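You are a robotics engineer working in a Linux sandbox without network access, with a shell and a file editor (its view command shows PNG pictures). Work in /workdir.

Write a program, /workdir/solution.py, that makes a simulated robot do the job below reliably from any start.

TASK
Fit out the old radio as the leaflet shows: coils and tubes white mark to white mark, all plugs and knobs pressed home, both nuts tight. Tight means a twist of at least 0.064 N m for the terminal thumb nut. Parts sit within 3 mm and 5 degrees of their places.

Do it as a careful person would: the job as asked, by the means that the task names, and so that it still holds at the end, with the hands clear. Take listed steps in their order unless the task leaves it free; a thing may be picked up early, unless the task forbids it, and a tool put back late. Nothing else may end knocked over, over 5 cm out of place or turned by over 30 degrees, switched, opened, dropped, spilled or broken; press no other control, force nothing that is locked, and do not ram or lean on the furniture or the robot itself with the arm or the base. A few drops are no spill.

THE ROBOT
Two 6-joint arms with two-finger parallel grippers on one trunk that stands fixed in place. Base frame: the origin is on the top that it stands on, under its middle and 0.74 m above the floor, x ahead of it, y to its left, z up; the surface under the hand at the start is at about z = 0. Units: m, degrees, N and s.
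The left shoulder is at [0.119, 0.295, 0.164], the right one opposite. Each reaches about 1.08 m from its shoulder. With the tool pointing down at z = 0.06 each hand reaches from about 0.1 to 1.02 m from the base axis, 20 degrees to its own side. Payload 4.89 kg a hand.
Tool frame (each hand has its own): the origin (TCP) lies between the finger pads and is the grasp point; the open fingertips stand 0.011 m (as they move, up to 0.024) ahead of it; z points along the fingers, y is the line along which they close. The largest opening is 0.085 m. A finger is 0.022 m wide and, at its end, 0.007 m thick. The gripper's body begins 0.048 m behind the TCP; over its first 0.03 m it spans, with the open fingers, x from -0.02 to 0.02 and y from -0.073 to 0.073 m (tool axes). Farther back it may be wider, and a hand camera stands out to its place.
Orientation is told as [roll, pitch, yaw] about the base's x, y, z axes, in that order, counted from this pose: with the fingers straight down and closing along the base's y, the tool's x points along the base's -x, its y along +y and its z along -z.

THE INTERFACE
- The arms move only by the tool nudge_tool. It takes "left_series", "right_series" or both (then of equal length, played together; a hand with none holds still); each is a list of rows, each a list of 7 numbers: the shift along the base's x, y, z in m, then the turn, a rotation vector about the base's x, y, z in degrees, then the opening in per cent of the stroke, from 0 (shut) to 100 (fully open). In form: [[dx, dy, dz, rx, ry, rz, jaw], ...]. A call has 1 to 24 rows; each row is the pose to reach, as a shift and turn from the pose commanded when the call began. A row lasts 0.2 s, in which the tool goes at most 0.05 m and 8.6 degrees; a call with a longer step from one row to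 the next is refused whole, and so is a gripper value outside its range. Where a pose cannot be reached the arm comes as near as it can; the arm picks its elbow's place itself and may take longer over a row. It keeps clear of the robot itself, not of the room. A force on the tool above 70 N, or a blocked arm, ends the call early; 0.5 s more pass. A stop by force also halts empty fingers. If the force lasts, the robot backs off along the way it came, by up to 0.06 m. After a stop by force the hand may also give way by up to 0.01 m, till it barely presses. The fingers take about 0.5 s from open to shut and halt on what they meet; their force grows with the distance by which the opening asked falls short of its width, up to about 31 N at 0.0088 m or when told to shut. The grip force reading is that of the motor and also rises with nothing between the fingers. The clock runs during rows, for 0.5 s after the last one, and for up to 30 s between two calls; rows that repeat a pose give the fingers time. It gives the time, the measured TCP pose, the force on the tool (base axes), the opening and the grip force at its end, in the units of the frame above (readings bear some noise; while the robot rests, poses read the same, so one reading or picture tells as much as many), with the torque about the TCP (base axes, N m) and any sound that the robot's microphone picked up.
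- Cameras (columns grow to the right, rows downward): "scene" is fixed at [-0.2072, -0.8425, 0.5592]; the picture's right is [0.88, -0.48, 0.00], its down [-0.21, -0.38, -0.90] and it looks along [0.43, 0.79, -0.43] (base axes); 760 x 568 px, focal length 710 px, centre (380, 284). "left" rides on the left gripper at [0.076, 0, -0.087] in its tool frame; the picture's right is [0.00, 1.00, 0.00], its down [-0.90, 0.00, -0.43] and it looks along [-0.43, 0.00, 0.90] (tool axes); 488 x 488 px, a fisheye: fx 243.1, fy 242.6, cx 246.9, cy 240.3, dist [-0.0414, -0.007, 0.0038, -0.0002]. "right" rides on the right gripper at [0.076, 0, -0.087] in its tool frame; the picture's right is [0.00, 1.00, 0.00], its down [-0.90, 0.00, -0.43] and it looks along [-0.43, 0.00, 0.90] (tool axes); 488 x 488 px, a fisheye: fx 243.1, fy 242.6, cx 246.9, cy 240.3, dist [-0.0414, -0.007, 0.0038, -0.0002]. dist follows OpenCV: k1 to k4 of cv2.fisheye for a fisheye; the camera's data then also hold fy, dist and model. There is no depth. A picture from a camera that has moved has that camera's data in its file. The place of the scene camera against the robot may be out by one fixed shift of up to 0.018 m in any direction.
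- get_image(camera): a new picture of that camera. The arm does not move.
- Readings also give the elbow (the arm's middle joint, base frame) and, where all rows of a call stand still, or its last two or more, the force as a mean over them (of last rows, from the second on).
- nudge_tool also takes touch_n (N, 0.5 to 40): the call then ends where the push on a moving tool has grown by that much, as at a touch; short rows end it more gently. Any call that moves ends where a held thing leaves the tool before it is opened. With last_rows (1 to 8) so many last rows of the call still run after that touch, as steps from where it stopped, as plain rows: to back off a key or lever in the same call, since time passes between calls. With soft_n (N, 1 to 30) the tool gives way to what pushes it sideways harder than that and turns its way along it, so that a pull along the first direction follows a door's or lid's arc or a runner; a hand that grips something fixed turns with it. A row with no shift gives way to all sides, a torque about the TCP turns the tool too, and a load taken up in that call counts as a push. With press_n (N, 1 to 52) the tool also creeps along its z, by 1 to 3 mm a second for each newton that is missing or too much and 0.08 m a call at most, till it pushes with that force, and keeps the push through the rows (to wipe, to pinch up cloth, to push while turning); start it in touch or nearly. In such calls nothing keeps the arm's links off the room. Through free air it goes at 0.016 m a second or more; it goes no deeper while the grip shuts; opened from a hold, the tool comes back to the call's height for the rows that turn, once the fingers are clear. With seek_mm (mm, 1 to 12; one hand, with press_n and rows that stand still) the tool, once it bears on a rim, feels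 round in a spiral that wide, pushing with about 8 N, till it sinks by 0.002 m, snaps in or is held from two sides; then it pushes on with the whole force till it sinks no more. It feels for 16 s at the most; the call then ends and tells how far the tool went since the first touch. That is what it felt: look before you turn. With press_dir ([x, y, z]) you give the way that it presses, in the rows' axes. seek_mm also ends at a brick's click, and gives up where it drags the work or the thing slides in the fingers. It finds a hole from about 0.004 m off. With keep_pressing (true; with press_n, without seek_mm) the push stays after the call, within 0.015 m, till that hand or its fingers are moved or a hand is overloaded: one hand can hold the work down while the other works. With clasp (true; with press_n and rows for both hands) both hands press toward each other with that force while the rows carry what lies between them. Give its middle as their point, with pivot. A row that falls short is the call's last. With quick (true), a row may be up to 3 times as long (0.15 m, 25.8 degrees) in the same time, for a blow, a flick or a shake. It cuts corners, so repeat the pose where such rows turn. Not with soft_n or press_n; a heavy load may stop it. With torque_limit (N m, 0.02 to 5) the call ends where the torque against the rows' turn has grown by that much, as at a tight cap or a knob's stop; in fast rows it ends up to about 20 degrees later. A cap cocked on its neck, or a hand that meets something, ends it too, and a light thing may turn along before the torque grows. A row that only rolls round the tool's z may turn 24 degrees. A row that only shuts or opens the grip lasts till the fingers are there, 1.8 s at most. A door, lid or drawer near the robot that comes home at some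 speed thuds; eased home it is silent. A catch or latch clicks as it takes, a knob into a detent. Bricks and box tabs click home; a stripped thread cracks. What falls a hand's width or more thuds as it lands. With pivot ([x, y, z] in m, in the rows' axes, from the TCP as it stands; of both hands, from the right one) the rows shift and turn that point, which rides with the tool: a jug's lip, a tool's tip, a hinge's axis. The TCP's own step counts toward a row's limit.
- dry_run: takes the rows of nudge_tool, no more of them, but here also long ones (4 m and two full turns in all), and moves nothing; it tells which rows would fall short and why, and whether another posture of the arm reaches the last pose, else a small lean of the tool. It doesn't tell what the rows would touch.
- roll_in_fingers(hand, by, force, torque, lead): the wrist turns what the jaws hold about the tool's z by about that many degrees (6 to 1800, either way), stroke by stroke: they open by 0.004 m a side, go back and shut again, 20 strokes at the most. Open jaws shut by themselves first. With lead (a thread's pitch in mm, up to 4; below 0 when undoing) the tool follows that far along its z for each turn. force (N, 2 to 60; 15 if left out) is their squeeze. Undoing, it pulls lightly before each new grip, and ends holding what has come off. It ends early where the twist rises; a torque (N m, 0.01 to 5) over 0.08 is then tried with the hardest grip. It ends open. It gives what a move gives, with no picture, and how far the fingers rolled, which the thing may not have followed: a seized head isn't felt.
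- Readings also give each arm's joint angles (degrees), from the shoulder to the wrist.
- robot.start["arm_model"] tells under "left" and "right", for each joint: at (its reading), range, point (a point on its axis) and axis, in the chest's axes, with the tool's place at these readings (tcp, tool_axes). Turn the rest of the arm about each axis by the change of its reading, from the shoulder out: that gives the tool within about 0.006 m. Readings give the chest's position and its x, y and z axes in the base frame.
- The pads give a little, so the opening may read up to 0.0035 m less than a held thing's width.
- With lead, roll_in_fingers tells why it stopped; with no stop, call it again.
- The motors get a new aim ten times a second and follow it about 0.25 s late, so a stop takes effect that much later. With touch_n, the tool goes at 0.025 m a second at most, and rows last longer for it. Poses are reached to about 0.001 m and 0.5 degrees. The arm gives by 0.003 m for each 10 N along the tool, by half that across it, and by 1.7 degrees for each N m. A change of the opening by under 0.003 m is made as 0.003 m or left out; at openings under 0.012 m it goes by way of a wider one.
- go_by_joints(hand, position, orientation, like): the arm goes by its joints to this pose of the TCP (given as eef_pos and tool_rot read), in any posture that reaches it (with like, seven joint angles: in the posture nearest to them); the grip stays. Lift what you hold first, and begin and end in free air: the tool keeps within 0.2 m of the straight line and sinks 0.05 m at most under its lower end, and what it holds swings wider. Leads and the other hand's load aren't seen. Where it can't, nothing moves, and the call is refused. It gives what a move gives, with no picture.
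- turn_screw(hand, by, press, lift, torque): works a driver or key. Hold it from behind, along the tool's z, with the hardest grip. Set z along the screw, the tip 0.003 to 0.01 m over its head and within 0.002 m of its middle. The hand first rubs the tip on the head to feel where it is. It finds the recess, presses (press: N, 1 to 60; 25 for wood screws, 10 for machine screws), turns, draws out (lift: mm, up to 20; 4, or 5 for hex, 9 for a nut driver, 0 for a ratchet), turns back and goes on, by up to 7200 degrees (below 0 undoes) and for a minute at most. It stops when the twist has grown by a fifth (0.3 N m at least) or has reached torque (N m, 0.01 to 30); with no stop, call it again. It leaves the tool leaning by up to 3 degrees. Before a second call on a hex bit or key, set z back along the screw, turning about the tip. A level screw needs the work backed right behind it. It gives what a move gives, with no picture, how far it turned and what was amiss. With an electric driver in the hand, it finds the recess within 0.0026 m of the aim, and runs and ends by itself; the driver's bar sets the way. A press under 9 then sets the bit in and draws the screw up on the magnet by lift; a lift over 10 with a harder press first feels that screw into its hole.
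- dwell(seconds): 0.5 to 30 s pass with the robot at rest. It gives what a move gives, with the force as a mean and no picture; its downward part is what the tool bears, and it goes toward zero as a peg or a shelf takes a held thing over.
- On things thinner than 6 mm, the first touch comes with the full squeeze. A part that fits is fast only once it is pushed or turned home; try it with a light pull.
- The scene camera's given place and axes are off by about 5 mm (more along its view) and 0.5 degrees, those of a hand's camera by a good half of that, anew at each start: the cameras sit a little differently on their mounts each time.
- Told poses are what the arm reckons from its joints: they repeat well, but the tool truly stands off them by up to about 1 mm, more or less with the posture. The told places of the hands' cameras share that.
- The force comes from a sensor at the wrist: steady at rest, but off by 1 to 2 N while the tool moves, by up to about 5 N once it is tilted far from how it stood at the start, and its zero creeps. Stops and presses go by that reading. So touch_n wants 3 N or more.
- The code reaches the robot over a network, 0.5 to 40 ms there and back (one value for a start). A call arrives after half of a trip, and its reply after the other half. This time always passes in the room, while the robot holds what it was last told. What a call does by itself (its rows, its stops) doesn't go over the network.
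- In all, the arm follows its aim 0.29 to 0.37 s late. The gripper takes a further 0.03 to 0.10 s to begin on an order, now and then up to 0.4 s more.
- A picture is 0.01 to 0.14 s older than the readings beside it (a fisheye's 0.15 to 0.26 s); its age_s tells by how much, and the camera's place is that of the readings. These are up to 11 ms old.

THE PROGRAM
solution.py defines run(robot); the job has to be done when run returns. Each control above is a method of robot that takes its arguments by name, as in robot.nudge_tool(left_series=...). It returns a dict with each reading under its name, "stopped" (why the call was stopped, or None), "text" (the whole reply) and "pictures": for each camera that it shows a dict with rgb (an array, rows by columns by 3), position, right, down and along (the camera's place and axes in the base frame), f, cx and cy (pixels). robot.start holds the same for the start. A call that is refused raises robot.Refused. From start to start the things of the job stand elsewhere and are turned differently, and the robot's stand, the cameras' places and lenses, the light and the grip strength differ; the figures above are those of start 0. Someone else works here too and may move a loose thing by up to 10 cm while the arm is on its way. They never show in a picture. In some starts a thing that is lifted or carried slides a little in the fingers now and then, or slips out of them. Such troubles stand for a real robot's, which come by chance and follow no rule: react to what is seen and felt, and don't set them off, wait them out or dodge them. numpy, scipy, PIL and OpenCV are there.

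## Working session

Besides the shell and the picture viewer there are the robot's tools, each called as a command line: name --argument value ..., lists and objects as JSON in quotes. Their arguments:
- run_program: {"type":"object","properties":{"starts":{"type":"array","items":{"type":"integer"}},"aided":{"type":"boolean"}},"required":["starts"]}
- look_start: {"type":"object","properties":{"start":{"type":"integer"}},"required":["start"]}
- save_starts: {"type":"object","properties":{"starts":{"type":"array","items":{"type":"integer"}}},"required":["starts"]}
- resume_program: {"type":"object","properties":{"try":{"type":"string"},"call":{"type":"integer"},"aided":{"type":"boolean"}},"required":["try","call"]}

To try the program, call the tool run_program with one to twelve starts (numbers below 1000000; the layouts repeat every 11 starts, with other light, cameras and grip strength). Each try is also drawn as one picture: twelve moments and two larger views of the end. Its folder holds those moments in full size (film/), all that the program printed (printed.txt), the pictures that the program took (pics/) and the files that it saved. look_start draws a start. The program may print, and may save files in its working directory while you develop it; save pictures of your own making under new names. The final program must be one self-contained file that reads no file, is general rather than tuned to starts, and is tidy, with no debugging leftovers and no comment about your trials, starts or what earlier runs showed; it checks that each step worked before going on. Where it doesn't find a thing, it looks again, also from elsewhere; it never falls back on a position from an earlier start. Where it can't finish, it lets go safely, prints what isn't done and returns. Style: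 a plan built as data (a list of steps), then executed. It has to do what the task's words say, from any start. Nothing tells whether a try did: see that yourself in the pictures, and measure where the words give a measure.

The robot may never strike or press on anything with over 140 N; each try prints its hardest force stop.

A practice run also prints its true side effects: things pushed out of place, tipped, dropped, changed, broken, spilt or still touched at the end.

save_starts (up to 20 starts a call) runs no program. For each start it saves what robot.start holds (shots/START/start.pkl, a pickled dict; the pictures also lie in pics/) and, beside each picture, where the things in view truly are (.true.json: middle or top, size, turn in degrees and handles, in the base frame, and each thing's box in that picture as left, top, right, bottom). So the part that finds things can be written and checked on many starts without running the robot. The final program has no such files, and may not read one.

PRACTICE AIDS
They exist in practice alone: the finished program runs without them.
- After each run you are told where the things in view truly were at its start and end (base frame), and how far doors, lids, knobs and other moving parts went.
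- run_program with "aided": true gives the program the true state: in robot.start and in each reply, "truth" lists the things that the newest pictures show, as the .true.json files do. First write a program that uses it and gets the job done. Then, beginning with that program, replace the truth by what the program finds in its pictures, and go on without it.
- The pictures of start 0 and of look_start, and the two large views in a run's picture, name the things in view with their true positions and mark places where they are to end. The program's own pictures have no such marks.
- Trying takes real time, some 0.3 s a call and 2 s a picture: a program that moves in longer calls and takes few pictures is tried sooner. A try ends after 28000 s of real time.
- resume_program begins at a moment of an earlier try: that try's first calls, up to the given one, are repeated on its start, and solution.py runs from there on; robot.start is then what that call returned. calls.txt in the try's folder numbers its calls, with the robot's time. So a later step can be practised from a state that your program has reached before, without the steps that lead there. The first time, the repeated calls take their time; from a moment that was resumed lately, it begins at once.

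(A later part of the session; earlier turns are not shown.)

```bash
cd /workdir; ls runs | tail -20; wc -l solution.py; cat mk.sh; cat runs/024_start70/log.txt | tail -120
```

```text
020_start65
020_start66
020_start67
020_start68
020_start69
021_start62
022_start63
023_start64
024_start70
024_start71
024_start72
024_start73
024_start74
024_start75
024_start76
024_start77
024_start78
024_start79
024_start80
024_start84
2463 solution.py
#!/bin/bash
# usage: mk.sh [experiment.py]
cd /workdir
python3 - "$@" <<'PY'
import glob,os,sys
fs=sorted(glob.glob('dev/[a-d]_*.py')+glob.glob('dev/[a-d][0-9]_*.py'),key=lambda f:os.path.basename(f).replace('_','0'))
if len(sys.argv)>1: fs+=['dev/x_util.py']+['dev/'+a for a in sys.argv[1:]]
open('solution.py','w').write(''.join(open(f).read() for f in fs))
PY
python3 -m py_compile solution.py && wc -l solution.py
701 fit.push.withdraw.glide r t=819.8 [449.4, -78.0, 147.8] [-0.5, -0.2, 47.0] F [-0.4, -0.4, -0.1] g 42.8 0.0    
===== tuning dial on shaft 2 wall 1441
   grasp tuning dial left direct at [190.9, -317.3, 12.1] tilt 0 w 33.7 spare 0.016
703 fetch.pick.approach.approach.travel.make_way.drive r t=822.1 [418.9, -58.5, 347.0] [0.1, -0.2, 50.7] F [-0.4, 0.0, -0.5] g 42.8 0.1    
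705 fetch.pick.approach.approach.travel.make_way.drive r t=825.6 [50.5, -53.6, 389.4] [-0.2, -0.1, 90.9] F [-0.1, 0.0, 0.1] g 42.8 0.0    
707 fetch.pick.approach.approach.travel.drive l t=830.7 [190.4, -317.4, 97.7] [0.0, 0.3, -89.9] F [-0.2, -0.5, 0.8] g 50.0 0.1    
708 fetch.pick.approach.approach.look.rest l t=831.5 [190.8, -317.3, 97.9] [-0.1, 0.2, -89.9] F [-0.1, -0.6, 0.9] g 50.0 0.0    
709 fetch.pick.approach.approach.look IMG left
   fit fetch.pick.approach.approach.confirm.fit_resting sup 0.32 d [-0.6, 0.3, -0.0] [0.0, 0.0, 0.0] cam 
710 fetch.pick.settle.glide l t=832.3 [189.8, -316.9, 86.5] [-0.1, 0.2, -89.9] F [-0.1, -0.4, 1.2] g 50.0 0.0    
711 fetch.pick.settle.glide l t=833.1 [190.7, -317.3, 80.9] [-0.1, 0.2, -89.9] F [-0.1, -0.4, 1.5] g 50.0 0.1    
712 fetch.pick.settle.glide l t=833.9 [190.5, -317.2, 78.9] [-0.1, 0.2, -89.9] F [-0.4, -0.7, 1.4] g 50.0 0.1    
713 fetch.pick.feel l t=836.3 [190.5, -316.9, 33.9] [0.2, -0.4, -89.9] F [-0.2, -0.4, 1.8] g 50.0 0.1 {'touch_n': 6}   
714 fetch.pick.shut.grip.rest l t=837.9 [190.5, -316.9, 34.2] [0.3, -0.4, -89.9] F [-0.2, -0.1, 2.4] g 33.6 44.4    
   hold left tuning dial fit [0.2, -0.0, 34.6] axis [-0.007, 0.0, -1.0] x 0.0
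715 fetch.pick.glide l t=839.5 [190.4, -316.4, 98.7] [0.2, -0.4, -89.9] F [0.3, -0.4, 0.7] g 33.6 44.6    
717 fit.travel.drive l t=842.6 [448.1, 9.7, 144.1] [0.3, -0.4, -88.1] F [-0.8, -0.6, 0.4] g 33.6 45.2    
718 fit.look.rest l t=843.4 [447.9, 9.5, 143.9] [0.3, -0.4, -88.1] F [-0.4, -1.0, 0.6] g 33.6 44.9    
719 fit.look IMG left
   fit fit.refit_radio sup 0.62 d [-0.3, 0.6, -0.1] [0.0, 0.0, 0.0] cam 
   fit fit.check_grip.refit sup 0.46 d [-0.2, -0.0, -0.1] [0.0, -0.7, 0.0] cam 
720 fit.settle.glide l t=844.5 [447.1, 9.5, 116.7] [0.3, -0.4, -88.1] F [-0.1, -0.6, 1.2] g 33.6 44.5    
721 fit.settle.glide l t=845.3 [446.6, 8.1, 111.8] [0.3, -0.4, -87.6] F [0.1, -0.3, 1.2] g 33.6 44.6    
722 fit.settle.glide l t=846.1 [447.2, 9.0, 107.3] [0.3, -0.4, -87.6] F [-0.2, 0.0, 1.3] g 33.6 44.2    
   home tool [447.2, 8.7, 87.8]
723 fit.push.feel l t=848.9 [447.6, 8.8, 89.1] [-0.2, -0.5, -88.0] F [-0.4, 0.3, 3.7] g 33.6 44.4 {'touch_n': 5}   
724 fit.push.sink.press.rest l t=851.9 [447.2, 9.1, 88.0] [-0.1, -0.8, -88.0] F [-1.5, -1.9, 27.3] g 33.6 44.5 {'press_n': 28.0, 'press_dir': [0, 0, -1], 'soft_n': 2}  snap 
725 fit.push.sink.press l t=852.7 [447.2, 9.0, 88.0] [-0.1, -0.7, -88.0] F [5.1, -2.6, 5.5] g 33.6 45.1    
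726 fit.push.withdraw.grip.rest l t=854.6 [447.3, 9.0, 88.0] [-0.1, -0.7, -87.9] F [-0.1, -0.1, 1.2] g 42.4 0.0    
727 fit.push.withdraw.glide l t=856.0 [445.5, 9.9, 150.5] [-0.3, -0.2, -87.9] F [-0.1, -0.3, 0.4] g 42.4 0.1    
===== filament knob on shaft 3 wall 1504
   grasp filament knob left direct at [254.8, -1.8, 12.7] tilt 0 w 24.0 spare 0.016
729 fetch.pick.approach.approach.travel.drive l t=858.2 [254.8, -1.3, 98.1] [0.2, 0.0, -90.0] F [0.4, -0.4, 1.6] g 39.2 0.1    
730 fetch.pick.approach.approach.look.rest l t=859.0 [255.2, -1.3, 98.4] [0.2, 0.0, -90.0] F [0.5, -0.4, 1.4] g 39.2 0.1    
731 fetch.pick.approach.approach.look IMG left
   fit fetch.pick.approach.approach.confirm.fit_resting sup 0.53 d [0.1, 0.1, -0.0] [0.0, 0.0, 0.0] cam 
732 fetch.pick.settle.glide l t=859.8 [255.0, -1.4, 86.7] [0.2, 0.0, -90.0] F [-0.5, -0.2, 1.6] g 39.2 0.0    
733 fetch.pick.settle.glide l t=860.6 [255.0, -1.8, 82.3] [0.0, -0.4, -90.0] F [-0.1, -0.5, 1.2] g 39.2 0.0    
734 fetch.pick.settle.glide l t=861.4 [255.2, -1.7, 78.0] [-0.1, -0.4, -90.0] F [0.0, -0.4, 1.4] g 39.2 0.0    
735 fetch.pick.feel l t=863.8 [254.3, -1.6, 32.8] [0.1, 0.1, -90.0] F [0.5, -0.8, 1.8] g 39.2 0.1 {'touch_n': 6}   
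736 fetch.pick.shut.grip.rest l t=865.2 [254.3, -1.6, 33.0] [0.1, 0.1, -90.0] F [0.3, -0.8, 2.3] g 24.0 44.8    
   hold left filament knob fit [-0.2, 0.0, 32.8] axis [0.002, 0.0, -1.0] x 0.0
737 fetch.pick.glide l t=866.9 [254.5, -1.6, 98.0] [-0.3, 0.2, -90.0] F [0.3, -0.4, 0.4] g 24.0 45.2    
739 fit.travel.drive l t=869.6 [447.9, 90.6, 128.7] [-0.1, 0.2, -88.1] F [0.1, -0.2, 1.3] g 24.0 45.0    
740 fit.look.rest l t=870.4 [447.9, 90.7, 128.6] [-0.1, 0.2, -88.1] F [0.0, -0.4, 0.8] g 24.0 44.6    
741 fit.look IMG left
   fit fit.refit_radio sup 0.69 d [-0.0, 0.4, -0.0] [0.0, 0.0, 0.0] cam 
   fit fit.check_grip.refit sup 0.57 d [0.3, -0.1, 0.1] [0.0, -0.4, 0.0] cam 
742 fit.settle.glide l t=871.5 [447.7, 90.9, 101.3] [-0.1, 0.2, -88.1] F [0.6, -0.9, 1.1] g 24.0 45.2    
743 fit.settle.glide l t=872.3 [447.8, 90.8, 98.3] [-0.1, 0.2, -87.6] F [-0.1, -0.3, 1.3] g 24.0 44.8    
744 fit.settle.glide l t=873.1 [447.6, 90.8, 94.3] [-0.1, 0.2, -87.6] F [-0.1, -0.6, 1.5] g 24.0 45.1    
   home tool [447.7, 90.9, 74.0]
745 fit.push.feel l t=875.9 [448.0, 90.7, 75.8] [0.0, 0.2, -87.6] F [0.4, -0.2, 4.5] g 24.0 44.6 {'touch_n': 5}   
746 fit.push.sink.press.rest l t=878.9 [447.8, 90.6, 72.8] [0.5, 0.0, -87.8] F [-1.4, 0.5, 26.3] g 23.6 44.8 {'press_n': 28.0, 'press_dir': [0, 0, -1], 'soft_n': 2}  snap 
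747 fit.push.sink.press l t=879.7 [447.8, 90.6, 72.8] [0.5, 0.0, -87.7] F [3.9, -2.3, 4.9] g 23.6 44.4    
748 fit.push.withdraw.grip.rest l t=881.5 [447.8, 90.6, 72.8] [0.4, 0.0, -87.7] F [-0.1, -0.4, 1.2] g 32.4 0.1    
749 fit.push.withdraw.glide l t=882.9 [445.9, 91.4, 136.3] [0.0, 0.1, -87.7] F [0.1, -0.3, 1.4] g 32.8 0.0    
===== thumb nut on terminal 1 wall 1550
   grasp thumb nut right direct at [465.5, -320.6, 5.4] tilt 0 w 18.0 spare 0.016
751 fetch.pick.approach.approach.travel.drive r t=887.4 [465.6, -320.4, 90.4] [0.2, 0.0, 90.4] F [-0.6, -0.3, 0.3] g 33.6 0.0    
752 fetch.pick.approach.approach.look.rest r t=888.2 [465.7, -320.4, 90.9] [0.2, 0.1, 90.4] F [-0.9, 0.3, 0.6] g 33.6 0.1    
753 fetch.pick.approach.approach.look IMG right
   fit fetch.pick.approach.approach.confirm.fit_resting sup 0.87 d [0.0, 0.2, -0.1] [0.0, 0.0, 0.0] cam 
754 fetch.pick.settle.glide r t=889.1 [464.9, -320.1, 78.8] [0.2, 0.1, 90.4] F [-0.6, -0.2, 0.6] g 33.6 0.1    
755 fetch.pick.settle.glide r t=889.9 [466.3, -320.4, 74.4] [0.0, -0.4, 89.9] F [-0.5, -0.2, 0.7] g 33.6 0.2    
756 fetch.pick.settle.glide r t=890.7 [464.9, -321.0, 70.3] [0.0, -0.4, 89.9] F [-0.8, -0.5, 0.8] g 33.6 0.2    
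757 fetch.pick.feel r t=893.1 [465.5, -321.1, 25.9] [0.2, 0.1, 89.9] F [-0.6, 0.0, 0.5] g 33.6 0.1 {'touch_n': 6}   
758 fetch.pick.shut.grip.rest r t=894.7 [465.4, -321.0, 25.8] [-0.2, 0.3, 89.9] F [-0.9, -0.3, 0.6] g 16.8 44.9    
   hold right thumb nut fit [-0.8, 0.0, 25.8] axis [0.005, -0.0, -1.0] x 0.0
759 fetch.pick.glide r t=896.3 [464.6, -320.8, 90.3] [0.0, 0.1, 89.9] F [-0.2, -0.5, 0.1] g 16.8 44.8    
761 fit.travel.make_way.drive l t=899.6 [567.4, 373.5, 346.8] [0.2, -0.1, -52.8] F [0.3, -1.0, 0.9] g 32.4 0.2    
763 fit.travel.drive r t=903.0 [447.2, 150.4, 118.0] [0.1, 0.6, 62.1] F [-0.7, -0.4, 0.3] g 16.8 45.3    
764 fit.look.rest r t=903.8 [446.8, 150.3, 117.6] [0.1, 0.7, 62.1] F [-0.7, -0.7, 0.5] g 16.8 44.7    
765 fit.look IMG right
   fit fit.refit_radio sup 0.70 d [0.3, -0.5, 0.1] [0.0, -0.0, 0.1] cam 
   fit fit.check_grip.refit sup 0.64 d [-1.3, 0.0, 0.2] [0.0, -0.1, 0.0] cam 
766 fit.settle.glide r t=904.9 [446.6, 149.3, 90.5] [0.1, 0.6, 62.1] F [-0.8, 0.2, 0.2] g 16.8 44.1    
767 fit.settle.glide r t=905.7 [447.3, 148.8, 86.7] [-0.3, -0.1, 62.6] F [-1.1, -0.2, 0.5] g 16.8 44.8    
768 fit.settle.glide r t=906.5 [446.2, 149.3, 82.2] [-0.3, 0.0, 62.6] F [-0.5, -0.3, 0.8] g 16.8 44.7    
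   home tool [446.8, 149.3, 62.5]
769 fit.set_on.feel r t=909.4 [447.0, 150.3, 68.9] [0.2, 0.0, 62.1] F [-0.6, -0.3, 0.2] g 16.8 45.1 {'touch_n': 4} STOP stopped in row 12 (right hand): the force on the tool changed by as much as was asked; the commanded pose now   
770 tighten.roll r t=956.6 [447.9, 151.3, 67.7] [0.3, 0.2, 61.9] F [-0.8, 0.0, 0.6] g 25.6 0.1 {'by': 720, 'lead': 0.8, 'torque': 0.11}   fingers rolled: 720.0 | strokes: 6
771 tighten.roll r t=1004.0 [447.5, 151.1, 65.5] [0.0, 0.8, 61.7] F [-1.0, -0.5, 0.7] g 25.6 0.0 {'by': 720, 'lead': 0.8, 'torque': 0.11}   fingers rolled: 720.0 | strokes: 6
772 tighten.roll r t=1053.7 [447.6, 151.4, 63.1] [-0.5, 1.1, 61.3] F [-1.1, -0.2, 0.5] g 25.6 0.1 {'by': 720, 'lead': 0.8, 'torque': 0.11}   fingers rolled: 720.0 | strokes: 6
773 tighten.roll r t=1069.5 [447.5, 151.7, 62.7] [-0.7, -1.0, -60.3] F [-0.7, 0.2, 0.8] g 25.6 0.1 {'by': 720, 'lead': 0.8, 'torque': 0.11} STOP the twist at the wrist rose to the torque asked for  fingers rolled: 137.0 | strokes: 3 | stopped: the twist at the wrist rose to the torque asked for
774 tighten.roll r t=1080.3 [447.5, 151.6, 62.7] [-0.4, -1.0, -63.5] F [-0.9, 0.0, 0.4] g 25.6 0.1 {'by': 720, 'lead': 0.8, 'torque': 0.11} STOP the twist at the wrist rose to the torque asked for  fingers rolled: 1.0 | strokes: 2 | stopped: the twist at the wrist rose to the torque asked for
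775 tighten.withdraw.grip.rest r t=1081.5 [447.4, 151.6, 62.7] [-0.4, -1.0, -63.5] F [-0.6, -0.4, 0.2] g 25.6 0.1    
776 tighten.withdraw.glide r t=1082.9 [447.2, 151.2, 127.6] [-0.4, -1.0, -63.5] F [-0.5, 0.3, 0.0] g 25.6 0.1    
===== thumb nut on terminal 2 wall 1962
   grasp thumb nut right direct at [442.3, -393.6, 5.2] tilt 0 w 18.0 spare 0.016
778 fetch.pick.approach.approach.travel.drive r t=1087.2 [441.9, -393.8, 89.8] [0.0, -0.2, -60.1] F [-0.2, 0.1, 0.8] g 33.6 0.0    
779 fetch.pick.approach.approach.look.rest r t=1088.0 [442.2, -393.5, 89.9] [-0.1, -0.3, -60.1] F [-0.4, 0.2, 0.6] g 33.6 0.0    
780 fetch.pick.approach.approach.look IMG right
   fit fetch.pick.approach.approach.confirm.fit_resting sup 0.78 d [-0.3, 0.1, -0.0] [0.0, 0.0, 0.0] cam 
781 fetch.pick.settle.glide r t=1088.8 [441.4, -393.1, 78.2] [-0.1, -0.2, -60.1] F [-0.4, -0.1, 0.8] g 33.6 0.0    
782 fetch.pick.settle.glide r t=1089.6 [442.4, -393.8, 74.7] [0.3, 0.0, -60.1] F [-0.3, -0.1, 1.1] g 33.6 0.1    
783 fetch.pick.settle.glide r t=1090.4 [442.0, -393.4, 70.3] [0.2, 0.1, -60.1] F [-0.6, -0.4, 0.9] g 33.6 0.0    
784 fetch.pick.feel r t=1092.8 [442.3, -393.4, 25.6] [-0.5, 0.2, -60.1] F [-0.6, 0.1, 1.2] g 33.6 0.1 {'touch_n': 6}   
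785 fetch.pick.shut.grip.rest r t=1094.4 [442.4, -393.4, 25.7] [-0.5, 0.2, -60.1] F [-0.5, -0.1, 1.0] g 16.8 45.3    
   hold right thumb nut fit [0.0, -0.0, 25.9] axis [0.003, -0.0, -1.0] x 0.0
786 fetch.pick.glide r t=1096.0 [441.9, -393.3, 91.0] [-0.5, 0.2, -60.1] F [-0.6, 0.0, -0.1] g 16.8 44.3    
788 fit.travel.drive r t=1100.3 [445.7, 201.7, 117.8] [-0.4, 0.3, 32.4] F [-0.4, -0.6, 0.6] g 16.8 45.0    
789 fit.look.rest r t=1101.1 [445.7, 201.4, 117.7] [-0.4, 0.3, 32.4] F [-0.7, -0.6, 0.5] g 16.8 44.5    
790 fit.look IMG right
   fit fit.refit_radio sup 0.74 d [0.2, 0.2, 0.1] [-0.0, -0.0, 0.1] cam 
   fit fit.check_grip.refit sup 0.67 d [0.2, -0.0, -0.2] [0.0, 0.3, 0.0] cam 
791 fit.settle.glide r t=1102.1 [445.8, 201.4, 91.2] [-0.4, 0.3, 32.3] F [-0.5, -0.1, 0.7] g 16.8 44.9    
792 fit.settle.glide r t=1102.9 [444.6, 201.4, 86.8] [-0.1, -0.1, 32.3] F [-0.4, -0.1, 1.0] g 16.8 44.8    
793 fit.settle.glide r t=1103.7 [445.8, 201.3, 82.5] [0.3, 0.2, 32.4] F [-0.6, -0.3, 0.6] g 16.8 44.9    
   home tool [445.3, 201.5, 63.0]
794 fit.set_on.feel r t=1106.5 [446.1, 201.5, 68.1] [0.3, 0.2, 32.3] F [-0.7, 0.3, 1.1] g 16.8 44.2 {'touch_n': 4} STOP stopped in row 12 (right hand): the force on the tool changed by as much as was asked; the commanded pose now   
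795 tighten.roll r t=1154.9 [445.7, 201.3, 66.0] [0.6, 0.6, 32.6] F [-1.1, -0.1, 0.3] g 25.6 0.0 {'by': 720, 'lead': 0.8, 'torque': 0.11}   fingers rolled: 720.0 | strokes: 6
796 tighten.roll r t=1203.6 [445.9, 201.1, 64.8] [1.0, 1.0, 32.9] F [-0.4, -0.1, 0.3] g 25.6 0.0 {'by': 720, 'lead': 0.8, 'torque': 0.11}   fingers rolled: 720.0 | strokes: 6
797 tighten.roll r t=1258.7 [445.5, 201.1, 63.3] [0.9, 1.3, 33.9] F [-0.9, 0.2, 0.6] g 25.6 0.2 {'by': 720, 'lead': 0.8, 'torque': 0.11} STOP the twist at the wrist rose to the torque asked for  fingers rolled: 681.0 | strokes: 7 | stopped: the twist at the wrist rose to the torque asked for
798 tighten.roll r t=1270.1 [445.4, 201.2, 63.4] [0.6, 1.3, 31.4] F [-0.8, 0.2, 0.4] g 25.6 0.1 {'by': 720, 'lead': 0.8, 'torque': 0.11} STOP the twist at the wrist rose to the torque asked for  fingers rolled: 1.0 | strokes: 2 | stopped: the twist at the wrist rose to the torque asked for
799 tighten.withdraw.grip.rest r t=1271.3 [445.4, 201.2, 63.4] [0.6, 1.3, 31.4] F [-0.8, 0.0, 0.4] g 25.6 0.0    
800 tighten.withdraw.glide r t=1272.7 [445.4, 201.3, 128.4] [0.6, 1.3, 31.4] F [-1.0, -0.1, 0.2] g 25.6 0.0    
802 _run_module_as_main._run_code.clear_away.park.drive l t=1275.1 [469.1, 211.4, 542.3] [0.3, 0.1, -73.1] F [-0.1, -1.4, 1.5] g 32.4 0.0    
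804 _run_module_as_main._run_code.clear_away.park.drive r t=1278.3 [521.4, -202.7, 347.2] [0.3, 0.1, -5.7] F [-0.8, 0.4, 0.5] g 25.6 0.0    
!! The radio is fitted out.
```

```bash
cd /workdir; grep -n '^!!\|=====' runs/024_start70/log.txt; awk '/fingers did not get it/{c++} c==0{buf[NR]=$0} END{}' runs/024_start70/log.txt; n=$(grep -n 'did not get it' runs/024_start70/log.txt | head -1 | cut -d: -f1); sed -n "$((n-25)),$((n+110))p" runs/024_start70/log.txt | cut -c1-220
```

```text
1:===== green coil in socket 1 wall 0
239:===== red coil in socket 3 wall 420
314:===== detector tube in socket 4 wall 558
387:===== amplifier tube in socket 2 wall 677
460:===== amplifier tube in socket 5 wall 810
550:===== amplifier tube in socket 6 wall 954
564:!! amplifier tube in socket 6: the fingers did not get it
605:!! amplifier tube in socket 6: the fingers did not get it
644:!! amplifier tube in socket 6: the fingers did not get it
685:!! amplifier tube in socket 6: the fingers did not get it
728:!! amplifier tube in socket 6: the fingers did not get it
782:!! amplifier tube in socket 6: it is no longer where it was seen
884:===== tuning dial on shaft 1 wall 1381
913:===== tuning dial on shaft 2 wall 1441
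942:===== filament knob on shaft 3 wall 1504
969:===== thumb nut on terminal 1 wall 1550
1000:===== thumb nut on terminal 2 wall 1962
1031:!! The radio is fitted out.
   fit fit.refit_radio sup 0.69 d [-0.2, 0.5, 0.0] [0.0, 0.0, -0.0] cam 
   fit fit.check_grip.refit sup 0.59 d [0.4, -1.4, 1.8] [0.5, 0.4, 0.0] cam 
452 fit.settle.glide r t=522.1 [349.1, 130.3, 133.7] [0.2, 0.3, 105.6] F [-0.6, 0.3, 1.0] g 35.2 44.8    
453 fit.settle.glide r t=522.9 [349.3, 130.5, 130.6] [0.1, 0.3, 105.6] F [0.0, 0.6, 0.7] g 35.2 44.3    
454 fit.settle.glide r t=523.7 [348.3, 130.5, 125.9] [0.2, 0.3, 105.6] F [0.3, 0.1, 0.7] g 35.2 45.0    
   home tool [349.0, 130.3, 106.0]
455 fit.push.feel r t=525.8 [349.2, 130.3, 115.7] [0.1, 0.3, 105.7] F [0.5, 0.2, 0.6] g 35.2 44.8 {'touch_n': 5} STOP stopped in row 8 (right hand): the force on the tool changed by as much as was asked; the commanded po
456 fit.push.sink.press.rest r t=528.8 [349.2, 130.1, 108.0] [0.0, -0.1, 105.8] F [-2.5, 0.2, 27.3] g 35.2 44.6 {'press_n': 28.0, 'press_dir': [0, 0, -1], 'soft_n': 2}  snap 
457 fit.push.sink.press r t=529.6 [349.1, 129.9, 108.1] [-0.1, 0.0, 105.8] F [1.1, 4.1, 2.5] g 35.2 44.3    
458 fit.push.withdraw.grip.rest r t=531.4 [349.1, 129.9, 108.0] [0.0, 0.0, 105.8] F [-0.3, 0.3, 0.4] g 44.4 0.1    
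459 fit.push.withdraw.glide r t=532.8 [348.0, 127.9, 170.2] [0.4, 0.5, 105.8] F [-0.1, 0.1, -0.4] g 44.4 0.0    
===== amplifier tube in socket 6 wall 954
   grasp amplifier tube left INDIRECT at [326.0, 269.7, 16.9] tilt 30 w 23.3 spare 0.016
461 fetch.pick.approach.approach.travel.make_way.drive r t=535.8 [418.7, -57.6, 347.1] [0.5, -0.1, 86.4] F [-0.3, 0.3, -0.3] g 44.4 0.0    
463 fetch.pick.approach.approach.travel.drive l t=540.4 [271.7, 247.7, 89.8] [-30.0, -2.2, 158.7] F [0.7, -0.3, 0.5] g 39.2 0.0    
464 fetch.pick.approach.approach.look.rest l t=541.2 [271.9, 247.7, 90.0] [-29.9, -2.2, 158.8] F [0.9, -0.3, 0.5] g 39.2 0.1    
465 fetch.pick.approach.approach.look IMG left
   fit fetch.pick.approach.approach.confirm.fit_resting sup 0.49 d [-0.0, 2.2, 0.1] [3.4, 0.0, 0.0] cam 
466 fetch.pick.settle.glide l t=542.1 [274.2, 250.2, 79.2] [-30.5, -2.1, 162.2] F [0.3, -0.2, 0.3] g 39.2 0.1    
467 fetch.pick.settle.glide l t=542.9 [274.8, 251.1, 76.4] [-30.1, -2.7, 162.2] F [0.2, -0.6, 0.6] g 39.2 0.0    
468 fetch.pick.settle.glide l t=543.7 [275.5, 253.1, 70.8] [-30.1, -2.7, 162.2] F [0.3, -0.7, 0.4] g 39.2 0.0    
469 fetch.pick.feel l t=546.3 [280.5, 275.0, 31.9] [-30.0, -2.2, 162.3] F [1.3, -0.2, 0.2] g 39.2 0.2 {'touch_n': 6}   
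470 fetch.pick.shut.grip.rest l t=547.7 [280.4, 274.8, 32.0] [-30.0, -2.2, 162.3] F [1.0, -0.5, 0.3] g 0.0 34.6    
471 fetch.pick.shut.grip.rest l t=549.1 [280.4, 274.8, 32.0] [-30.0, -2.3, 162.3] F [0.5, -0.3, 0.1] g 38.8 0.1    
472 fetch.pick.glide l t=550.5 [272.5, 243.6, 88.4] [-30.1, -2.1, 162.1] F [0.6, -0.5, 0.3] g 38.8 0.0    
!! amplifier tube in socket 6: the fingers did not get it
474 fetch.pick.choose.search.examine.watch.travel.drive l t=556.0 [412.8, 302.9, 104.3] [2.2, 2.2, -18.9] F [-0.6, -0.7, 0.3] g 85.2 0.1    
475 fetch.pick.choose.search.examine.watch.travel.drive l t=557.2 [429.6, 316.4, 108.7] [0.1, 0.0, 0.0] F [-0.4, 0.0, 0.5] g 85.2 0.1    
476 fetch.pick.choose.search.examine.watch.look.rest l t=558.0 [429.4, 316.4, 108.7] [0.2, 0.0, -0.1] F [-0.5, 0.0, 0.3] g 85.2 0.1    
477 fetch.pick.choose.search.examine.watch.look IMG left
479 fetch.pick.choose.search.examine.watch.travel.drive l t=559.7 [346.6, 269.2, 109.3] [0.2, -0.1, -0.1] F [0.1, 0.0, 0.7] g 85.2 0.1    
480 fetch.pick.choose.search.examine.watch.look.rest l t=560.5 [346.9, 269.3, 109.5] [0.2, 0.0, -0.1] F [0.5, -0.4, 0.6] g 85.2 0.1    
481 fetch.pick.choose.search.examine.watch.look IMG left
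483 fetch.pick.choose.search.examine.watch.travel.drive l t=562.2 [429.6, 220.8, 109.1] [0.3, 0.1, -0.2] F [-0.3, -0.5, 0.6] g 85.2 0.0    
484 fetch.pick.choose.search.examine.watch.look.rest l t=563.0 [429.4, 221.1, 109.2] [0.2, 0.0, -0.2] F [-0.2, -0.1, 0.5] g 85.2 0.1    
485 fetch.pick.choose.search.examine.watch.look IMG left
   judge h.examine.candidates.<genexpr> amplifier tube 0.24 [324.3, 268.7, 21.9] tilt 83 truth []
   judge h.examine.candidates.<genexpr> amplifier tube 0.95 [366.8, 262.3, 18.5] tilt 86 truth []
   judge h.examine.candidates.<genexpr> amplifier tube 0.59 [373.7, 256.9, 33.9] tilt 57 truth []
   judge h.examine.candidates.<genexpr> amplifier tube 0.64 [377.3, 266.5, 25.8] tilt 72 truth []
   judge h.examine.candidates.<genexpr> amplifier tube 0.52 [359.9, 260.8, 31.5] tilt 133 truth []
   judge h.examine.candidates.<genexpr> amplifier tube 0.47 [372.7, 263.1, 23.8] tilt 117 truth []
   judge h.examine.candidates.<genexpr> amplifier tube 0.49 [346.0, 210.1, 70.3] tilt 163 truth []
   judge h.examine.candidates.<genexpr> amplifier tube -0.31 [342.6, 208.5, 66.0] tilt 148 truth []
   judge h.examine.candidates.<genexpr> amplifier tube 0.52 [383.7, 264.8, 40.1] tilt 46 truth []
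   judge h.examine.candidates.<genexpr> amplifier tube 0.29 [369.1, 213.6, 47.8] tilt 101 truth []
   judge h.examine.candidates.<genexpr> amplifier tube 0.39 [381.6, 253.5, 25.1] tilt 117 truth []
   judge h.examine.candidates.<genexpr> amplifier tube 0.43 [367.5, 248.5, 18.9] tilt 82 truth []
   judge h.examine.candidates.<genexpr> amplifier tube -0.20 [342.7, 217.0, 67.2] tilt 47 truth []
   judge h.examine.candidates.<genexpr> amplifier tube 0.01 [342.8, 227.8, 35.3] tilt 104 truth []
   judge h.examine.candidates.<genexpr> amplifier tube -0.22 [352.9, 226.4, 43.3] tilt 87 truth []
   judge h.examine.candidates.<genexpr> amplifier tube 0.42 [360.9, 266.7, 44.8] tilt 41 truth []
   judge h.examine.candidates.<genexpr> amplifier tube 0.95 [366.9, 262.3, 18.5] tilt 86 truth []
   judge h.examine.candidates.<genexpr> amplifier tube 0.39 [330.9, 264.1, 18.3] tilt 87 truth []
   fit fetch.pick.choose.search.examine.fit_resting sup 0.53 d [0.2, 0.0, 0.0] [0.0, 1.9, -0.0] cam 
   fit fetch.pick.choose.search.examine.fit_resting sup 0.50 d [0.3, -0.0, -0.1] [-0.3, 0.6, 0.0] cam 
   grasp amplifier tube left INDIRECT at [367.1, 262.4, 17.5] tilt 3 w 33.7 spare 0.008
487 fetch.pick.approach.approach.travel.drive l t=571.9 [378.1, 259.5, 91.6] [0.3, -2.5, 164.8] F [-0.7, 0.5, 1.6] g 41.2 0.1    
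488 fetch.pick.approach.approach.look.rest l t=572.7 [378.2, 259.5, 91.6] [0.3, -2.5, 164.7] F [-0.2, 0.5, 1.0] g 41.2 0.1    
489 fetch.pick.approach.approach.look IMG left
   fit fetch.pick.approach.approach.confirm.fit_resting sup 0.41 d [0.0, 1.7, 0.3] [1.8, 0.1, -0.0] cam 
490 fetch.pick.settle.glide l t=573.6 [376.9, 259.9, 80.2] [0.2, -2.5, 166.5] F [-0.4, -0.7, 1.0] g 41.6 0.0    
491 fetch.pick.settle.glide l t=574.4 [377.1, 260.2, 76.7] [-0.4, -2.9, 166.5] F [-0.2, -0.6, 0.3] g 41.6 0.2    
492 fetch.pick.settle.glide l t=575.2 [377.2, 260.0, 72.6] [-0.4, -2.9, 166.5] F [0.1, 0.1, 0.7] g 41.2 0.0    
493 fetch.pick.feel l t=577.6 [375.5, 261.2, 39.4] [-0.3, -2.5, 166.5] F [0.2, -0.3, 0.9] g 41.2 0.0 {'touch_n': 6} STOP stopped in row 10 (left hand): the force on the tool changed by as much as was asked; the commanded
494 fetch.pick.glide l t=578.9 [377.4, 260.1, 92.3] [0.2, -2.6, 166.5] F [0.4, -0.4, 0.8] g 41.6 0.1    
!! amplifier tube in socket 6: the fingers did not get it
496 fetch.pick.choose.search.examine.watch.travel.drive l t=584.2 [470.5, 309.9, 109.3] [0.2, 0.0, -0.1] F [-0.5, -0.4, 0.4] g 85.2 0.1    
497 fetch.pick.choose.search.examine.watch.look.rest l t=585.0 [470.4, 310.0, 109.2] [0.2, 0.0, 0.0] F [-0.5, 0.2, 0.7] g 85.2 0.0    
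498 fetch.pick.choose.search.examine.watch.look IMG left
500 fetch.pick.choose.search.examine.watch.travel.drive l t=586.6 [387.4, 263.0, 109.3] [0.2, -0.1, 0.0] F [0.2, 0.7, 0.8] g 85.2 0.1    
501 fetch.pick.choose.search.examine.watch.look.rest l t=587.4 [387.7, 263.2, 109.3] [0.2, 0.0, 0.0] F [0.2, 0.3, 0.4] g 85.2 0.0    
502 fetch.pick.choose.search.examine.watch.look IMG left
504 fetch.pick.choose.search.examine.watch.travel.drive l t=589.3 [470.3, 214.8, 109.6] [0.4, 0.0, 0.0] F [0.5, -0.3, 0.5] g 85.2 0.1    
505 fetch.pick.choose.search.examine.watch.look.rest l t=590.1 [470.3, 214.9, 109.6] [0.3, 0.1, 0.0] F [0.0, -0.1, 0.5] g 85.2 0.1    
506 fetch.pick.choose.search.examine.watch.look IMG left
   judge h.examine.candidates.<genexpr> amplifier tube 0.91 [367.1, 262.5, 17.6] tilt 85 truth []
   judge h.examine.candidates.<genexpr> amplifier tube 0.92 [367.1, 262.4, 17.6] tilt 85 truth []
   judge h.examine.candidates.<genexpr> amplifier tube 0.59 [367.1, 263.1, 33.6] tilt 61 truth []
   judge h.examine.candidates.<genexpr> amplifier tube 0.49 [362.2, 262.9, 25.2] tilt 122 truth []
   judge h.examine.candidates.<genexpr> amplifier tube 0.60 [378.6, 266.8, 24.9] tilt 74 truth []
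   judge h.examine.candidates.<genexpr> amplifier tube 0.50 [387.5, 253.8, 19.4] tilt 82 truth []
   judge h.examine.candidates.<genexpr> amplifier tube 0.52 [384.2, 259.3, 44.5] tilt 42 truth []
   judge h.examine.candidates.<genexpr> amplifier tube 0.51 [375.4, 256.0, 20.5] tilt 106 truth []
   judge h.examine.candidates.<genexpr> amplifier tube 0.44 [371.0, 203.8, 83.8] tilt 166 truth []
   judge h.examine.candidates.<genexpr> amplifier tube 0.56 [377.5, 266.9, 28.6] tilt 109 truth []
   judge h.examine.candidates.<genexpr> amplifier tube 0.42 [387.6, 229.7, 65.9] tilt 164 truth []
   judge h.examine.candidates.<genexpr> amplifier tube 0.33 [391.0, 258.9, 15.1] tilt 93 truth []
   judge h.examine.candidates.<genexpr> amplifier tube 0.44 [358.8, 202.6, 78.8] tilt 148 truth []
   judge h.examine.candidates.<genexpr> amplifier tube 0.41 [371.1, 254.1, 31.4] tilt 132 truth []
   judge h.examine.candidates.<genexpr> amplifier tube 0.44 [338.6, 208.0, 80.9] tilt 164 truth []
   judge h.examine.candidates.<genexpr> amplifier tube 0.43 [374.1, 202.4, 68.4] tilt 167 truth []
   judge h.examine.candidates.<genexpr> amplifier tube 0.91 [367.1, 262.5, 17.6] tilt 85 truth []
   fit fetch.pick.choose.search.examine.fit_resting sup 0.50 d [-1.1, -0.1, 0.1] [-0.1, 2.5, -0.0] cam 
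   fit fetch.pick.choose.search.examine.fit_resting sup 0.49 d [0.1, -0.6, -0.2] [-0.7, 0.6, 0.0] cam 
   grasp amplifier tube left INDIRECT at [367.3, 262.4, 17.3] tilt 3 w 33.7 spare 0.008
508 fetch.pick.approach.approach.travel.drive l t=596.1 [377.9, 259.2, 91.9] [0.4, 2.3, -14.8] F [-0.1, 0.0, 1.1] g 42.0 0.2    
509 fetch.pick.approach.approach.look.rest l t=597.0 [378.1, 259.1, 92.0] [0.5, 2.4, -14.8] F [0.0, 0.1, 1.2] g 42.0 0.2    
510 fetch.pick.approach.approach.look IMG left
   fit fetch.pick.approach.approach.confirm.fit_resting sup 0.44 d [-0.0, 2.2, 0.1] [2.1, 0.1, 0.0] cam 
511 fetch.pick.settle.glide l t=597.8 [377.2, 260.5, 80.2] [0.5, 2.4, -13.0] F [0.2, -0.6, 1.5] g 42.0 0.1    
512 fetch.pick.settle.glide l t=598.6 [378.2, 260.1, 76.9] [0.1, 3.0, -13.0] F [-0.2, -0.4, 1.2] g 42.0 0.1    
513 fetch.pick.settle.glide l t=599.4 [376.9, 260.6, 72.2] [0.1, 3.0, -13.1] F [-0.3, -1.0, 1.1] g 42.0 0.1    
514 fetch.pick.feel l t=601.6 [375.1, 261.8, 39.5] [0.0, 2.6, -12.6] F [0.0, -0.5, 1.3] g 42.0 0.0 {'touch_n': 6} STOP stopped in row 9 (left hand): the force on the tool changed by as much as was asked; the commanded po
515 fetch.pick.glide l t=602.8 [378.4, 259.5, 93.5] [0.1, 2.8, -13.0] F [0.0, -0.5, 1.2] g 42.0 0.1    
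!! amplifier tube in socket 6: the fingers did not get it
517 fetch.pick.choose.search.examine.watch.travel.drive l t=604.6 [471.4, 309.8, 110.5] [-0.2, 0.0, 0.0] F [0.0, -0.7, 0.9] g 84.8 0.1    
518 fetch.pick.choose.search.examine.watch.look.rest l t=605.4 [471.1, 309.7, 110.5] [-0.2, -0.1, 0.0] F [0.0, -0.2, 0.7] g 84.8 0.1    
519 fetch.pick.choose.search.examine.watch.look IMG left
521 fetch.pick.choose.search.examine.watch.travel.drive l t=607.0 [388.4, 262.4, 109.9] [-0.1, -0.1, 0.0] F [0.4, 0.3, 0.9] g 84.8 0.0    
522 fetch.pick.choose.search.examine.watch.look.rest l t=607.8 [388.7, 262.6, 109.9] [-0.2, 0.0, 0.0] F [0.4, -0.1, 1.0] g 84.8 0.1    
523 fetch.pick.choose.search.examine.watch.look IMG left
525 fetch.pick.choose.search.examine.watch.travel.drive l t=609.5 [471.0, 214.2, 110.5] [-0.1, 0.0, 0.0] F [0.8, 0.3, 1.0] g 84.8 0.1    
526 fetch.pick.choose.search.examine.watch.look.rest l t=610.3 [470.8, 214.4, 110.6] [-0.1, -0.1, 0.0] F [0.1, 0.4, 0.4] g 84.8 0.0    
527 fetch.pick.choose.search.examine.watch.look IMG left
   judge h.examine.candidates.<genexpr> amplifier tube 0.90 [367.2, 262.3, 17.3] tilt 85 truth []
   judge h.examine.candidates.<genexpr> amplifier tube 0.90 [367.2, 262.3, 17.3] tilt 85 truth []
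   judge h.examine.candidates.<genexpr> amplifier tube 0.54 [371.2, 268.0, 36.6] tilt 55 truth []
   judge h.examine.candidates.<genexpr> amplifier tube 0.53 [362.4, 262.5, 25.3] tilt 121 truth []
   judge h.examine.candidates.<genexpr> amplifier tube 0.57 [378.4, 266.8, 24.8] tilt 75 truth []
   judge h.examine.candidates.<genexpr> amplifier tube 0.53 [387.4, 256.4, 21.3] tilt 79 truth []
   judge h.examine.candidates.<genexpr> amplifier tube 0.52 [384.2, 259.2, 44.8] tilt 42 truth []
   judge h.examine.candidates.<genexpr> amplifier tube 0.53 [369.7, 255.3, 38.6] tilt 54 truth []
   judge h.examine.candidates.<genexpr> amplifier tube 0.24 [377.8, 255.6, 21.9] tilt 119 truth []
   judge h.examine.candidates.<genexpr> amplifier tube 0.47 [359.1, 201.9, 83.1] tilt 163 truth []
   judge h.examine.candidates.<genexpr> amplifier tube 0.55 [372.5, 268.5, 26.4] tilt 113 truth []
   judge h.examine.candidates.<genexpr> amplifier tube 0.42 [345.9, 268.7, 20.1] tilt 86 truth []
   judge h.examine.candidates.<genexpr> amplifier tube 0.39 [371.2, 203.8, 81.9] tilt 165 truth []
   judge h.examine.candidates.<genexpr> amplifier tube 0.40 [391.3, 259.0, 16.1] tilt 92 truth []
   judge h.examine.candidates.<genexpr> amplifier tube 0.43 [338.9, 206.3, 77.9] tilt 165 truth []
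   judge h.examine.candidates.<genexpr> amplifier tube 0.44 [374.5, 202.4, 66.7] tilt 165 truth []
   judge h.examine.candidates.<genexpr> amplifier tube 0.90 [367.2, 262.3, 17.3] tilt 85 truth []
   judge h.examine.candidates.<genexpr> amplifier tube 0.40 [339.2, 266.8, 18.7] tilt 86 truth []
   fit fetch.pick.choose.search.examine.fit_resting sup 0.49 d [-1.6, -0.2, 0.1] [-0.2, 2.8, -0.0] cam 
   fit fetch.pick.choose.search.examine.fit_resting sup 0.47 d [0.1, -0.7, -0.2] [-0.7, 0.4, -0.0] cam 
   grasp amplifier tube right INDIRECT at [367.4, 262.1, 17.2] tilt 2 w 33.7 spare 0.008
```

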